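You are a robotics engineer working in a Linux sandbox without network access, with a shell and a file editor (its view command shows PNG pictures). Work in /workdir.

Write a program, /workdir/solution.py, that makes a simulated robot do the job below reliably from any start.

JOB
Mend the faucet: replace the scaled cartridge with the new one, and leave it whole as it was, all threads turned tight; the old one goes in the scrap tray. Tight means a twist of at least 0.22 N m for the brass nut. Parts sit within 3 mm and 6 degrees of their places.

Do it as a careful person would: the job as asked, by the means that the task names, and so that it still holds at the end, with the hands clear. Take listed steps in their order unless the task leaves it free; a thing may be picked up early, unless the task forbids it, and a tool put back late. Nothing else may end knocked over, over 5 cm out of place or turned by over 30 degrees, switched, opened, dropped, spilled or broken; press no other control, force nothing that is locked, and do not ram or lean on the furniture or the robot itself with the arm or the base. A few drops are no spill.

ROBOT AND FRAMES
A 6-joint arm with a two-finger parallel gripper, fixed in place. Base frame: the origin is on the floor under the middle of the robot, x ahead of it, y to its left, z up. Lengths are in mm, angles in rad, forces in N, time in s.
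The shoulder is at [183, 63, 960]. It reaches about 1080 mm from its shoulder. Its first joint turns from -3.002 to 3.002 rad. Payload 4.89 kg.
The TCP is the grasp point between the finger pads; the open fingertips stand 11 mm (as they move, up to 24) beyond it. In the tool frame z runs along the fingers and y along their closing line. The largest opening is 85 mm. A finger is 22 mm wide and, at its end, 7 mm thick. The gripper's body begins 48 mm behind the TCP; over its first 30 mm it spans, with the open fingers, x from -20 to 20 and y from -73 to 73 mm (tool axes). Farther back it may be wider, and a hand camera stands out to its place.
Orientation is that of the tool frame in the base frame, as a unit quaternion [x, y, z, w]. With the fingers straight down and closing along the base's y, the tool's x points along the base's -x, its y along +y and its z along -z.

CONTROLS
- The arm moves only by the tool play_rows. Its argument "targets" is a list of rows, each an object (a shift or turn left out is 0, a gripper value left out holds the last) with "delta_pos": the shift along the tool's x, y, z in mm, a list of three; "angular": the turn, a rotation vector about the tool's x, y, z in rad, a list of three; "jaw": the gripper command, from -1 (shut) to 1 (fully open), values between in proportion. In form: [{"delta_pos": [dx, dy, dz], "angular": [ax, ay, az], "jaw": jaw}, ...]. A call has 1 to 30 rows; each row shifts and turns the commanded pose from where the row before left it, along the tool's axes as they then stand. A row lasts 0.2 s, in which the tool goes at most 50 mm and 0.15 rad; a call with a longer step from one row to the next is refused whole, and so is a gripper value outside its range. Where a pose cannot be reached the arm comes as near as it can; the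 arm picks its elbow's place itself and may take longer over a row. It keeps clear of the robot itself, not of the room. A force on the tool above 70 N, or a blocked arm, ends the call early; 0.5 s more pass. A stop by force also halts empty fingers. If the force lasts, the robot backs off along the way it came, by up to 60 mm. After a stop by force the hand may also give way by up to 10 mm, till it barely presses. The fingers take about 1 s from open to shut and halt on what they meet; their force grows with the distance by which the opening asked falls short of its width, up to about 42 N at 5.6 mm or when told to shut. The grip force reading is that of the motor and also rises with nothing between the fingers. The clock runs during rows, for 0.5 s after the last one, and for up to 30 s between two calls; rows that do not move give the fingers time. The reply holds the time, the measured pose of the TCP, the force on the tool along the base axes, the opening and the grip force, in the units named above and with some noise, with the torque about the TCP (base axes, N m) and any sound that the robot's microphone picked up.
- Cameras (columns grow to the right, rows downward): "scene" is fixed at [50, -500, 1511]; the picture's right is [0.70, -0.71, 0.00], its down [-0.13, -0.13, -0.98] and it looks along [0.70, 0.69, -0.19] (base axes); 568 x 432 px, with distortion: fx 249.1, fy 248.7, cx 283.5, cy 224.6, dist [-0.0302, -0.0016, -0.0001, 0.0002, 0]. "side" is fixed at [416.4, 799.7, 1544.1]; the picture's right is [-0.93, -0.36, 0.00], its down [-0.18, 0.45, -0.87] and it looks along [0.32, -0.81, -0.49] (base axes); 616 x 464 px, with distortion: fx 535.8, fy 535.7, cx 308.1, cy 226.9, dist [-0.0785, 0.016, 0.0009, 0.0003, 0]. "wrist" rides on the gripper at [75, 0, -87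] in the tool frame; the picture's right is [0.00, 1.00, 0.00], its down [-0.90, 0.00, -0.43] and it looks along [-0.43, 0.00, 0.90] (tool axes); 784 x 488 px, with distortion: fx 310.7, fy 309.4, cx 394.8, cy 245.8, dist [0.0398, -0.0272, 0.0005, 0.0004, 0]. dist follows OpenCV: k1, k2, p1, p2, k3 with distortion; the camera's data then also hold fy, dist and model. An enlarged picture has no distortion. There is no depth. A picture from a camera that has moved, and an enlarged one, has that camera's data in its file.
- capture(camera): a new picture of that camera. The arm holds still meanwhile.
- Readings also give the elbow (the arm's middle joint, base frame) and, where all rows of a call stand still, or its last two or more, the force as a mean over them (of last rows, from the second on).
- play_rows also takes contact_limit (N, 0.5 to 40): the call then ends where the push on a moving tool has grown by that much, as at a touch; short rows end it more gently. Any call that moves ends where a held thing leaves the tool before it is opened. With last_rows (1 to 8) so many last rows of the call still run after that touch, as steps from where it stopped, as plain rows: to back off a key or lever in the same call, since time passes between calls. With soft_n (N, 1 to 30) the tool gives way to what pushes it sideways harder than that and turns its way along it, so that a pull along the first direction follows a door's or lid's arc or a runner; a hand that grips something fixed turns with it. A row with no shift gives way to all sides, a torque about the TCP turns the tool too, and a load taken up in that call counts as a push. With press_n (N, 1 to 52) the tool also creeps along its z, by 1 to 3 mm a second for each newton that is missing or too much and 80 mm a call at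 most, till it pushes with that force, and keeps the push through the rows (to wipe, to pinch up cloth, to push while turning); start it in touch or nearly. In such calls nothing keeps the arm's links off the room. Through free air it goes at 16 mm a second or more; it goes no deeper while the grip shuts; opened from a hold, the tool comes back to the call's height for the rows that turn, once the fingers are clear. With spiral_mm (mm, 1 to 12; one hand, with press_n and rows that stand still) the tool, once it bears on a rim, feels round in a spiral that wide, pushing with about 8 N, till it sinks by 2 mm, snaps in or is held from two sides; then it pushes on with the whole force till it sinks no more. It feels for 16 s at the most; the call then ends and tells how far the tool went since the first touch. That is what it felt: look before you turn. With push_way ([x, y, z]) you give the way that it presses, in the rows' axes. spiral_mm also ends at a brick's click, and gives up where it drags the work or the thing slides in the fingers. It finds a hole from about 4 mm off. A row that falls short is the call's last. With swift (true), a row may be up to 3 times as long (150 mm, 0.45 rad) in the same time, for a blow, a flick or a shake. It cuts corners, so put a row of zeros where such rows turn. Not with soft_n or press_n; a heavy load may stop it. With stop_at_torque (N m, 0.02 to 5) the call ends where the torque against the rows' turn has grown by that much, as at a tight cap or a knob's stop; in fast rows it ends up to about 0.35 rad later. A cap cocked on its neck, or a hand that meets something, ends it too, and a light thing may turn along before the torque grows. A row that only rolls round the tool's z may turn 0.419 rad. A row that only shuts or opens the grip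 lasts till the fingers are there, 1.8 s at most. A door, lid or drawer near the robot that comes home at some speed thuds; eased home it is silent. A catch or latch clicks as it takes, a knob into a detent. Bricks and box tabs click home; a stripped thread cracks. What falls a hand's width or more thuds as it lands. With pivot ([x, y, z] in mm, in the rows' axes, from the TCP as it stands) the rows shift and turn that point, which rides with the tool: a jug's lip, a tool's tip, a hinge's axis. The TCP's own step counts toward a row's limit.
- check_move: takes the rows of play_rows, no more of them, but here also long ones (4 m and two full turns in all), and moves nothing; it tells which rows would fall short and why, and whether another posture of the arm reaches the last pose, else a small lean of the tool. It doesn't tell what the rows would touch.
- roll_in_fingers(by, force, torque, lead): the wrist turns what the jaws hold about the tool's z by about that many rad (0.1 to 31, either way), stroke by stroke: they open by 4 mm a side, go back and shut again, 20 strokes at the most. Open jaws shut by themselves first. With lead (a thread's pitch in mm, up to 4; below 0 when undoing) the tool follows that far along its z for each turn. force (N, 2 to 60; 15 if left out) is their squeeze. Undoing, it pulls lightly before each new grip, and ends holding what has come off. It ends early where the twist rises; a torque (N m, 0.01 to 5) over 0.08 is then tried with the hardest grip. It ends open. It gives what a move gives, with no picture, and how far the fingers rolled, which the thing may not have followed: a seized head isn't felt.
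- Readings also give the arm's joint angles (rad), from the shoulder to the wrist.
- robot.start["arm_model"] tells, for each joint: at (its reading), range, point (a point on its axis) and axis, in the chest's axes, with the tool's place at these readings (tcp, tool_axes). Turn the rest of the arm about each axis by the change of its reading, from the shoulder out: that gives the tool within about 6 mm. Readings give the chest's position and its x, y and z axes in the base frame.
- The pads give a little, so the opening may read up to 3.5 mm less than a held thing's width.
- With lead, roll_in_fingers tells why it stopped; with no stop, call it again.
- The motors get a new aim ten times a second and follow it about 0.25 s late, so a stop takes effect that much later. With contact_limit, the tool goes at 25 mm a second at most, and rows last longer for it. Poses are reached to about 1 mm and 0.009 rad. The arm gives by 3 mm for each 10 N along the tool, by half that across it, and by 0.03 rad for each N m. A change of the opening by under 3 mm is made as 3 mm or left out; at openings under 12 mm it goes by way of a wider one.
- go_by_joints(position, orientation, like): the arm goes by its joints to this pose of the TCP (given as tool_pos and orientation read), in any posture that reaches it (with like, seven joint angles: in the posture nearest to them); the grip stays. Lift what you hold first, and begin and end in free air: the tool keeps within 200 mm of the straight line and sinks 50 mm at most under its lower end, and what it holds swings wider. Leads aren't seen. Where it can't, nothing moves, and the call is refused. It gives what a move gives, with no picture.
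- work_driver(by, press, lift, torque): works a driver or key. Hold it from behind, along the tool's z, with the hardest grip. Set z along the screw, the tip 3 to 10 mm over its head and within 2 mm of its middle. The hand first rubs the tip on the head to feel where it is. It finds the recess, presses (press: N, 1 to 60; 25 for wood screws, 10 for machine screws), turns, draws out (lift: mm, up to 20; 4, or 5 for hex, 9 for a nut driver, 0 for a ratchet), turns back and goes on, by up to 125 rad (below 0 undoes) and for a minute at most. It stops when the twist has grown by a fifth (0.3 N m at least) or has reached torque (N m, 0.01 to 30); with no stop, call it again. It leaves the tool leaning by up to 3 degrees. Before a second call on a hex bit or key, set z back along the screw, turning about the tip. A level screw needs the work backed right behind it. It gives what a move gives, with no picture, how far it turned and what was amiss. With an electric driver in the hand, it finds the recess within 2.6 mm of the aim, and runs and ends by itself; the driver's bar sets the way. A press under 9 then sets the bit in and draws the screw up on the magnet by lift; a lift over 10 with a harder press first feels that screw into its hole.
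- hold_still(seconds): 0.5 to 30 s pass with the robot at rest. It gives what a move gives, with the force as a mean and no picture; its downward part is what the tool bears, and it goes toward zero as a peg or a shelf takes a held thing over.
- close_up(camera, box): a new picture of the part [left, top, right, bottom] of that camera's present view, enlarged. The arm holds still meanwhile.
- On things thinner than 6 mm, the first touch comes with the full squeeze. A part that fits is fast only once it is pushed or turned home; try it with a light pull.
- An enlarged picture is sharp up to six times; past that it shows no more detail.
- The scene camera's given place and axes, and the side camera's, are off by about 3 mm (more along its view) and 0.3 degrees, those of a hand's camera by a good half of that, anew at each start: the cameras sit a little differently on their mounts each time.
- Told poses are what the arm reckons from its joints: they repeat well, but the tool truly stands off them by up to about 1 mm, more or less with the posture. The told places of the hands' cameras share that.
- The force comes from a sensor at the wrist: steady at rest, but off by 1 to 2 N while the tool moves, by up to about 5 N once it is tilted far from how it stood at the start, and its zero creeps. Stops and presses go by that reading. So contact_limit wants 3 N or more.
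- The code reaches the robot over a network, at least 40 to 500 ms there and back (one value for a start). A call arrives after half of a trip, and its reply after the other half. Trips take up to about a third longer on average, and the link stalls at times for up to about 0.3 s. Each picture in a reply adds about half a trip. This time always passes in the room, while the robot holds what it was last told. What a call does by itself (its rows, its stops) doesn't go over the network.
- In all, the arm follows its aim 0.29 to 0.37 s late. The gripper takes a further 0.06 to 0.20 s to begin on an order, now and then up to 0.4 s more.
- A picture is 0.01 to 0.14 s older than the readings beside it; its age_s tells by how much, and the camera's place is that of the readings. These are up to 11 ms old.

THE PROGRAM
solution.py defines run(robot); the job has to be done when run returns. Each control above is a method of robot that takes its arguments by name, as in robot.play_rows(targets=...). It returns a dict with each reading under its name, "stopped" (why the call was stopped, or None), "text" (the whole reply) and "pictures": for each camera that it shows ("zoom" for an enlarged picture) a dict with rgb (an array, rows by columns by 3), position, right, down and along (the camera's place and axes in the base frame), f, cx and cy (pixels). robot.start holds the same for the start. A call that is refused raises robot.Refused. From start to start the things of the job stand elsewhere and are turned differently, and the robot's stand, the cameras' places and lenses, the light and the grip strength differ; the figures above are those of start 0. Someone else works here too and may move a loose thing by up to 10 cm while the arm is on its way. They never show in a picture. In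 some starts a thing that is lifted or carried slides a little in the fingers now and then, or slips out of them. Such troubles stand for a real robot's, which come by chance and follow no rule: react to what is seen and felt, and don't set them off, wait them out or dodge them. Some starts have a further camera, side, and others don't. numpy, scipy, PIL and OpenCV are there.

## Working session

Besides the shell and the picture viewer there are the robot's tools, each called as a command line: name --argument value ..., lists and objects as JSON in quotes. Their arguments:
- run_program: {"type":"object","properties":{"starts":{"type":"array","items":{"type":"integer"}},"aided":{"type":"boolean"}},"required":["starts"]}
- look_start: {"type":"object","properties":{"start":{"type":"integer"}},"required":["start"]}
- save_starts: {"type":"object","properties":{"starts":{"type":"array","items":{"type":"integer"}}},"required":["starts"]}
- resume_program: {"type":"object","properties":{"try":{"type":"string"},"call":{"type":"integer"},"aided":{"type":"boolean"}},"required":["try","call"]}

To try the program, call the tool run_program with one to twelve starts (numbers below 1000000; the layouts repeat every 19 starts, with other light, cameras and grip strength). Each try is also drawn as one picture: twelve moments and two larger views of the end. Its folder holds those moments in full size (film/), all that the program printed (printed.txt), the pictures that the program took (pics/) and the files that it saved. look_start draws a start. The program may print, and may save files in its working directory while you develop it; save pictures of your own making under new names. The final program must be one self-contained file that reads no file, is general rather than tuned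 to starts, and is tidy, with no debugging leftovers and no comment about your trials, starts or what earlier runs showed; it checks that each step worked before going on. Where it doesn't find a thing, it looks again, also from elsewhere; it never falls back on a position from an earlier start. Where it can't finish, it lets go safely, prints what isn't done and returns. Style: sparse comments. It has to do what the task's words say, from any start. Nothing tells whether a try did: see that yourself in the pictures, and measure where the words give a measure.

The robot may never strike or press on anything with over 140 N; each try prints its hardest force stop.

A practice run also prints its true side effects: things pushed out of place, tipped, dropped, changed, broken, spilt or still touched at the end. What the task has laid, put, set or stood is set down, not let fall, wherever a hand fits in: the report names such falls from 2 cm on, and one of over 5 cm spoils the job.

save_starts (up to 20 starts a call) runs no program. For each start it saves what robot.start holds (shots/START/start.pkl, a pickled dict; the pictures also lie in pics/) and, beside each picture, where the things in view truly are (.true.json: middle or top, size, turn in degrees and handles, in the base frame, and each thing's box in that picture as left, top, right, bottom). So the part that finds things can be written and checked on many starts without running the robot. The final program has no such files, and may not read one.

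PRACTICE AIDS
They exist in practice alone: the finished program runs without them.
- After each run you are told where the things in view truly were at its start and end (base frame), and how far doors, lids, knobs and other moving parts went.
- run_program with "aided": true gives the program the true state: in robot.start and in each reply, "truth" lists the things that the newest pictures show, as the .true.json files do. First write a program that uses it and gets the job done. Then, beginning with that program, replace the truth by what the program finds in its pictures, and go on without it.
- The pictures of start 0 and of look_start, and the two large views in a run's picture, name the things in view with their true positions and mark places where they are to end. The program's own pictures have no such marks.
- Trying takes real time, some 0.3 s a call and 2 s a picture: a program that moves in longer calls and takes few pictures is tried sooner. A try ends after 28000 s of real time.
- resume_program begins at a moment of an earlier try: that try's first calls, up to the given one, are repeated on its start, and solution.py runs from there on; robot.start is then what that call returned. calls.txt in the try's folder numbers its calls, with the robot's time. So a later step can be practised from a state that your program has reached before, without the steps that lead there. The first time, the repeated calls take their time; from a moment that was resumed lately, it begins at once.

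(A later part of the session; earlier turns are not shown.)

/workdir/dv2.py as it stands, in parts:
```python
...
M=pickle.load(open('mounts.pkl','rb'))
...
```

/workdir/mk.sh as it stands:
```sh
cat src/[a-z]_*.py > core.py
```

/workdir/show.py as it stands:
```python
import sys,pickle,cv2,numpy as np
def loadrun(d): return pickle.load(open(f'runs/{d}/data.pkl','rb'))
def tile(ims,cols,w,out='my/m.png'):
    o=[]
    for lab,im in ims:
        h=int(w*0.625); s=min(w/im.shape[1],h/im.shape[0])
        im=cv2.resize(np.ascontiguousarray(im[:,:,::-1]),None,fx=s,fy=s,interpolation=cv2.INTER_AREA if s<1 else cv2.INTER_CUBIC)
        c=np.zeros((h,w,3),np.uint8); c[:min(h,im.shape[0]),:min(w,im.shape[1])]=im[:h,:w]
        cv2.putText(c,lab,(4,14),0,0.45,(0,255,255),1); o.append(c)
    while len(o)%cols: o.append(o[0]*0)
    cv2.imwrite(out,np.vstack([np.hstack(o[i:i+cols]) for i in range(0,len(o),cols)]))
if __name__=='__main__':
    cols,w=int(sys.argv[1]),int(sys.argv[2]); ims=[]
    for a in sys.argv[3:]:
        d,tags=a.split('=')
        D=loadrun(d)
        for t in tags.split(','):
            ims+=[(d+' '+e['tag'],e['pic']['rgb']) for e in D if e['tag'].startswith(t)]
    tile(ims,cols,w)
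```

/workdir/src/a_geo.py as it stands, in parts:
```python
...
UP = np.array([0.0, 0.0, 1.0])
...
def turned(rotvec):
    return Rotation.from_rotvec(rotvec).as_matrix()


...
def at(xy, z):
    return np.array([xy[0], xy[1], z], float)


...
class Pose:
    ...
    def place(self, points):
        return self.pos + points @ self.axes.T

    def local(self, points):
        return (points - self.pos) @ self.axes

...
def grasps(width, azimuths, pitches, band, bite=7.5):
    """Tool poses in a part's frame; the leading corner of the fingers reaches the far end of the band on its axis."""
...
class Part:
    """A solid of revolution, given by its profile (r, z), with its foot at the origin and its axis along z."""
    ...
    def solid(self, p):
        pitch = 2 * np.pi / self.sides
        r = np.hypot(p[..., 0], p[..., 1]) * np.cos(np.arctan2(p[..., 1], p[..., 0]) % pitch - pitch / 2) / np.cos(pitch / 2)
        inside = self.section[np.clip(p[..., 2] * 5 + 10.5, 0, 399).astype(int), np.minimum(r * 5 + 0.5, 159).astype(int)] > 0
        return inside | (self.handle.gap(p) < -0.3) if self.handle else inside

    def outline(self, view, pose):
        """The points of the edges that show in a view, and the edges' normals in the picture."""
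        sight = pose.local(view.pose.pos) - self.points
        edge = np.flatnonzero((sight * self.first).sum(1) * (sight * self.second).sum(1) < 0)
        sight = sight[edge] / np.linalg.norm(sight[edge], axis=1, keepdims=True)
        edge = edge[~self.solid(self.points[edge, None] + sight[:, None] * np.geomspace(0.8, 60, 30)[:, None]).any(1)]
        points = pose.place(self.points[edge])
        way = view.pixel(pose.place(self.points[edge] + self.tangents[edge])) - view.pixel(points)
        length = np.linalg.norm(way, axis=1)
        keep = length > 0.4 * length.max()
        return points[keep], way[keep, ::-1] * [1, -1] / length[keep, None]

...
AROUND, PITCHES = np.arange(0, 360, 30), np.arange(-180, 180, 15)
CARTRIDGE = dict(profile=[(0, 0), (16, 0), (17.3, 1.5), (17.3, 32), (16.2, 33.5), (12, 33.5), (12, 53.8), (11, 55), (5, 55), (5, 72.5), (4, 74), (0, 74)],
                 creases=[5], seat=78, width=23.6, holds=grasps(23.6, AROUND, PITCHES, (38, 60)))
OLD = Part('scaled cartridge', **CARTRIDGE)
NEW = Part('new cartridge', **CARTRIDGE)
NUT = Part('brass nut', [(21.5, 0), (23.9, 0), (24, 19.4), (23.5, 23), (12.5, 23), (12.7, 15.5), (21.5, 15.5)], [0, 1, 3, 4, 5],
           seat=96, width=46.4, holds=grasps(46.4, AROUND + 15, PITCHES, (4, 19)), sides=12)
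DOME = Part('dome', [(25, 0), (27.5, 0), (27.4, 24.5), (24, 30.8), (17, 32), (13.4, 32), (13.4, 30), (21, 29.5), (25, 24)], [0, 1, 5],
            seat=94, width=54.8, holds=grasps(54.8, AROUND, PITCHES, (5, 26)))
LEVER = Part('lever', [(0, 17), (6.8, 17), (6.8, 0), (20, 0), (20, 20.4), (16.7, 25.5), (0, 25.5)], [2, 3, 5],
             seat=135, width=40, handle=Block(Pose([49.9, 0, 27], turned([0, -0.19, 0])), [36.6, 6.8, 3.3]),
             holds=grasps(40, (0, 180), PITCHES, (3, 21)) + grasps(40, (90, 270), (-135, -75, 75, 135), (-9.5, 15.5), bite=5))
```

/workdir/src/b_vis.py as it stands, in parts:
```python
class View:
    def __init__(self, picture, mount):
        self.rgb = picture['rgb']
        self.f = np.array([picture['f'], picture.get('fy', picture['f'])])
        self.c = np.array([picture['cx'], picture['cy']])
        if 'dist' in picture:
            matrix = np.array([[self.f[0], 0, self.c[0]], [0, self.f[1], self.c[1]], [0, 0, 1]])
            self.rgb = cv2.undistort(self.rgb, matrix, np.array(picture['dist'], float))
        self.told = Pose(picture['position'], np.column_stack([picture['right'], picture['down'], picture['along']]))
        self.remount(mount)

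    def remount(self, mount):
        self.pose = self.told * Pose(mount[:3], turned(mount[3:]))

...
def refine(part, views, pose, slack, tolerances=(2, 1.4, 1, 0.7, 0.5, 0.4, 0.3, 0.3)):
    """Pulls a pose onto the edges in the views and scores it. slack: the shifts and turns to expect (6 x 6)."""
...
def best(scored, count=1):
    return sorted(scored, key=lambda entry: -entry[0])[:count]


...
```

View /workdir/my/m.png

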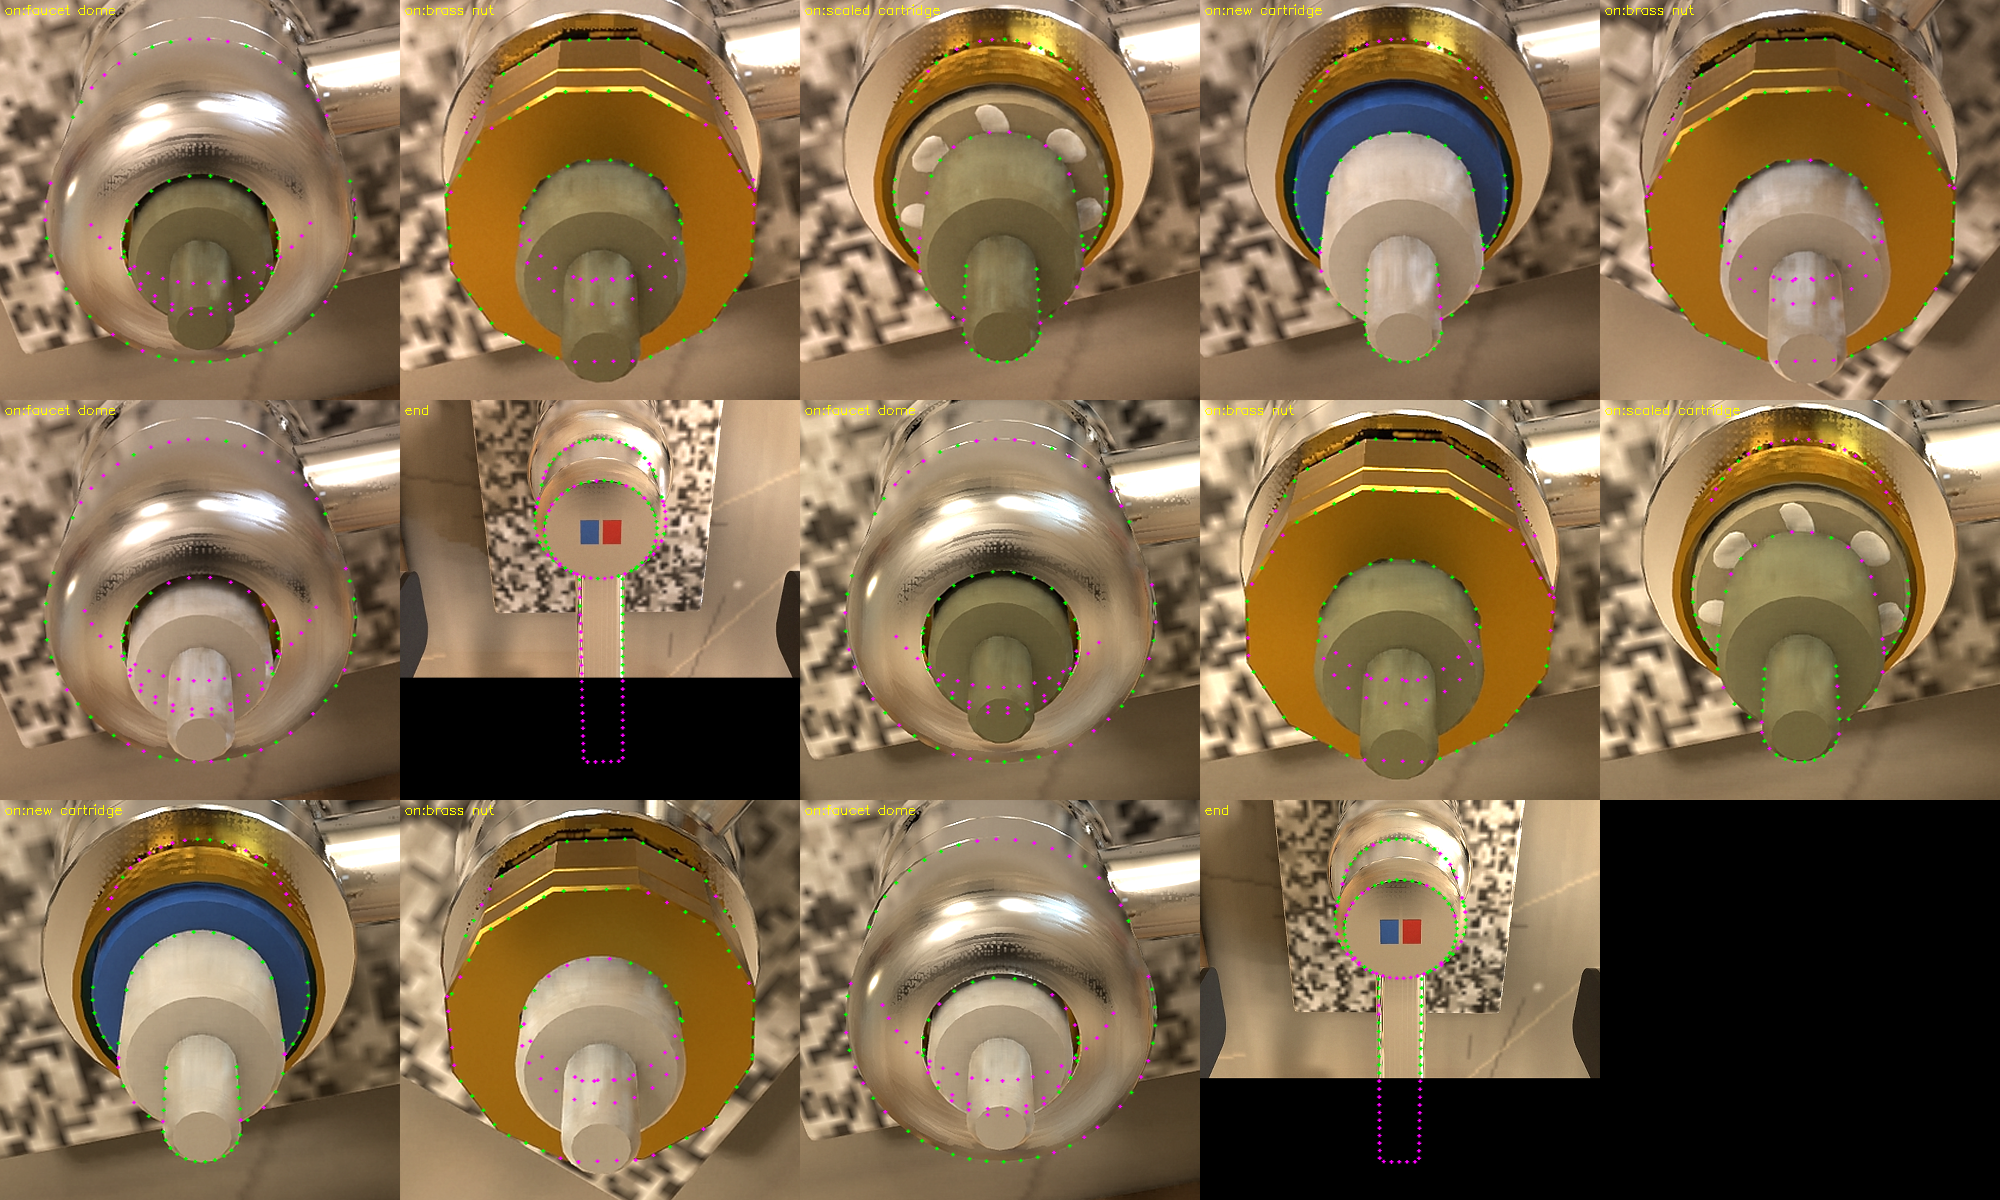

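```bash
cd /workdir; python3 - <<'E'
import re
p='src/a_geo.py'; s=open(p).read()
s=s.replace("""        edge = edge[~self.solid(self.points[edge, None] + sight[:, None] * np.geomspace(0.8, 60, 30)[:, None]).any(1)]
""","""        rays = pose.place(self.points[edge, None] + sight[:, None] * np.geomspace(0.8, 60, 30)[:, None])
        edge = edge[~np.any([part.solid(place.local(rays)) for part, place in [(self, pose), *view.screens]], axis=(0, 2))]
""")
s=s.replace("""OLD = Part(""","""BODY = Part('faucet', [(17.8, 0), (26, 0), (26, 34), (20.5, 34), (20.5, 52), (17.8, 52)], [], seat=60)
OLD = Part(""")
s=s.replace("holds=grasps(23.6, AROUND, PITCHES, (38, 60)))","holds=grasps(23.6, AROUND, PITCHES[abs(PITCHES) <= 90], (38, 60)))")
s=s.replace("holds=grasps(40, (0, 180), PITCHES, (3, 21)) + grasps(","holds=[hold for hold in grasps(40, (0, 180), PITCHES, (3, 21)) if hold.pos[0] < 11]\n             + grasps(")
open(p,'w').write(s)
p='src/b_vis.py'; s=open(p).read()
s=s.replace("""        self.remount(mount)

""","""        self.screens = []
        self.remount(mount)

""")
open(p,'w').write(s)
E
sh mk.sh; cat > t15.py <<'E'
from dv2 import *
ims=[]
SL=np.diag([1,1,2,0.02,0.02,0.15])
def seated(part,v,F):
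    v.screens=[(BODY,F+BODY.seat*UP)]+[(NEW,F+NEW.seat*UP)]*(part not in (OLD,NEW))
    spins=np.arange(0,0.52,0.13) if part is NUT else [0]
    return best(refine(part,[v],F*Pose(part.seat*UP,turned(a*UP)),SL) for a in spins)[0]
for s in range(12):
    d=f'020_start{s}'; m,ax,h=M[d][:3]; D=loadrun(d); out=[]
    F=Pose(at(ax,880),turned(h*UP))
    for e in D:
        t=e['tag']
        if t[:3]=='on:' or t in('end','seat','lever0'):
            v=View(e['pic'],m)
            r=[seated(p,v,F) for p in (OLD,NUT,DOME,LEVER)]
            out.append((t,s,np.round([x[0] for x in r],2)))
    for o in out: print(*o)
E
python3 t15.py | sort
```

```text
end 0 [0.09 0.2  0.19 0.41]
end 1 [0.09 0.17 0.21 0.38]
end 11 [0.07 0.18 0.17 0.41]
end 2 [0.08 0.16 0.2  0.39]
end 3 [0.1  0.19 0.18 0.44]
end 6 [0.1  0.2  0.18 0.44]
end 9 [0.1  0.17 0.19 0.42]
lever0 0 [0.11 0.16 0.27 0.57]
lever0 1 [0.11 0.17 0.24 0.54]
lever0 10 [0.09 0.15 0.2  0.51]
lever0 11 [0.11 0.17 0.2  0.54]
lever0 2 [0.06 0.15 0.24 0.53]
lever0 3 [0.11 0.17 0.22 0.54]
lever0 4 [0.11 0.16 0.2  0.54]
lever0 5 [0.1  0.16 0.26 0.57]
lever0 6 [0.08 0.2  0.21 0.55]
lever0 7 [0.08 0.15 0.17 0.54]
lever0 8 [0.11 0.17 0.28 0.55]
lever0 9 [0.11 0.16 0.19 0.52]
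on:brass nut 0 [0.51 0.65 0.31 0.11]
on:brass nut 0 [0.51 0.68 0.26 0.12]
on:brass nut 1 [0.42 0.67 0.26 0.09]
on:brass nut 1 [0.49 0.64 0.26 0.11]
on:brass nut 10 [0.47 0.67 0.28 0.11]
on:brass nut 10 [0.51 0.61 0.22 0.08]
on:brass nut 11 [0.49 0.69 0.28 0.1 ]
on:brass nut 11 [0.53 0.65 0.26 0.07]
on:brass nut 2 [0.47 0.67 0.29 0.11]
on:brass nut 2 [0.53 0.66 0.24 0.09]
on:brass nut 3 [0.34 0.67 0.29 0.13]
on:brass nut 3 [0.51 0.67 0.27 0.1 ]
on:brass nut 6 [0.49 0.65 0.27 0.08]
on:brass nut 6 [0.52 0.71 0.27 0.11]
on:brass nut 7 [0.53 0.72 0.23 0.1 ]
on:brass nut 8 [0.46 0.72 0.25 0.1 ]
on:brass nut 9 [0.47 0.68 0.28 0.11]
on:brass nut 9 [0.56 0.73 0.27 0.11]
on:faucet dome 0 [0.44 0.31 0.56 0.12]
on:faucet dome 0 [0.5  0.3  0.5  0.11]
on:faucet dome 1 [0.41 0.25 0.54 0.15]
on:faucet dome 1 [0.5  0.26 0.59 0.15]
on:faucet dome 10 [0.48 0.28 0.49 0.14]
on:faucet dome 11 [0.49 0.3  0.55 0.15]
on:faucet dome 11 [0.52 0.28 0.47 0.14]
on:faucet dome 2 [0.47 0.25 0.44 0.14]
on:faucet dome 2 [0.48 0.24 0.55 0.13]
on:faucet dome 3 [0.48 0.34 0.57 0.11]
on:faucet dome 3 [0.5  0.34 0.51 0.11]
on:faucet dome 6 [0.48 0.27 0.53 0.12]
on:faucet dome 6 [0.51 0.35 0.47 0.12]
on:faucet dome 7 [0.54 0.31 0.5  0.14]
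on:faucet dome 8 [0.51 0.34 0.55 0.17]
on:faucet dome 9 [0.51 0.27 0.46 0.13]
on:faucet dome 9 [0.56 0.3  0.56 0.16]
on:new cartridge 0 [0.77 0.2  0.24 0.11]
on:new cartridge 1 [0.73 0.2  0.25 0.13]
on:new cartridge 10 [0.73 0.18 0.22 0.13]
on:new cartridge 11 [0.76 0.18 0.25 0.12]
on:new cartridge 2 [0.78 0.19 0.21 0.16]
on:new cartridge 3 [0.76 0.19 0.26 0.11]
on:new cartridge 6 [0.77 0.19 0.25 0.14]
on:new cartridge 7 [0.82 0.19 0.22 0.12]
on:new cartridge 9 [0.81 0.17 0.21 0.14]
on:scaled cartridge 0 [0.63 0.18 0.26 0.12]
on:scaled cartridge 1 [0.49 0.18 0.22 0.11]
on:scaled cartridge 10 [0.53 0.19 0.27 0.1 ]
on:scaled cartridge 11 [0.57 0.19 0.28 0.11]
on:scaled cartridge 2 [0.58 0.19 0.25 0.14]
on:scaled cartridge 3 [0.59 0.17 0.25 0.13]
on:scaled cartridge 6 [0.55 0.19 0.28 0.12]
on:scaled cartridge 7 [0.6  0.17 0.21 0.12]
on:scaled cartridge 9 [0.66 0.15 0.23 0.12]
seat 0 [0.16 0.17 0.29 0.09]
seat 1 [0.17 0.19 0.27 0.07]
seat 10 [0.16 0.17 0.25 0.11]
seat 11 [0.14 0.14 0.26 0.1 ]
seat 2 [0.16 0.16 0.27 0.09]
seat 3 [0.13 0.14 0.27 0.09]
seat 6 [0.14 0.14 0.26 0.1 ]
seat 7 [0.16 0.15 0.23 0.09]
seat 9 [0.15 0.16 0.24 0.1 ]
```

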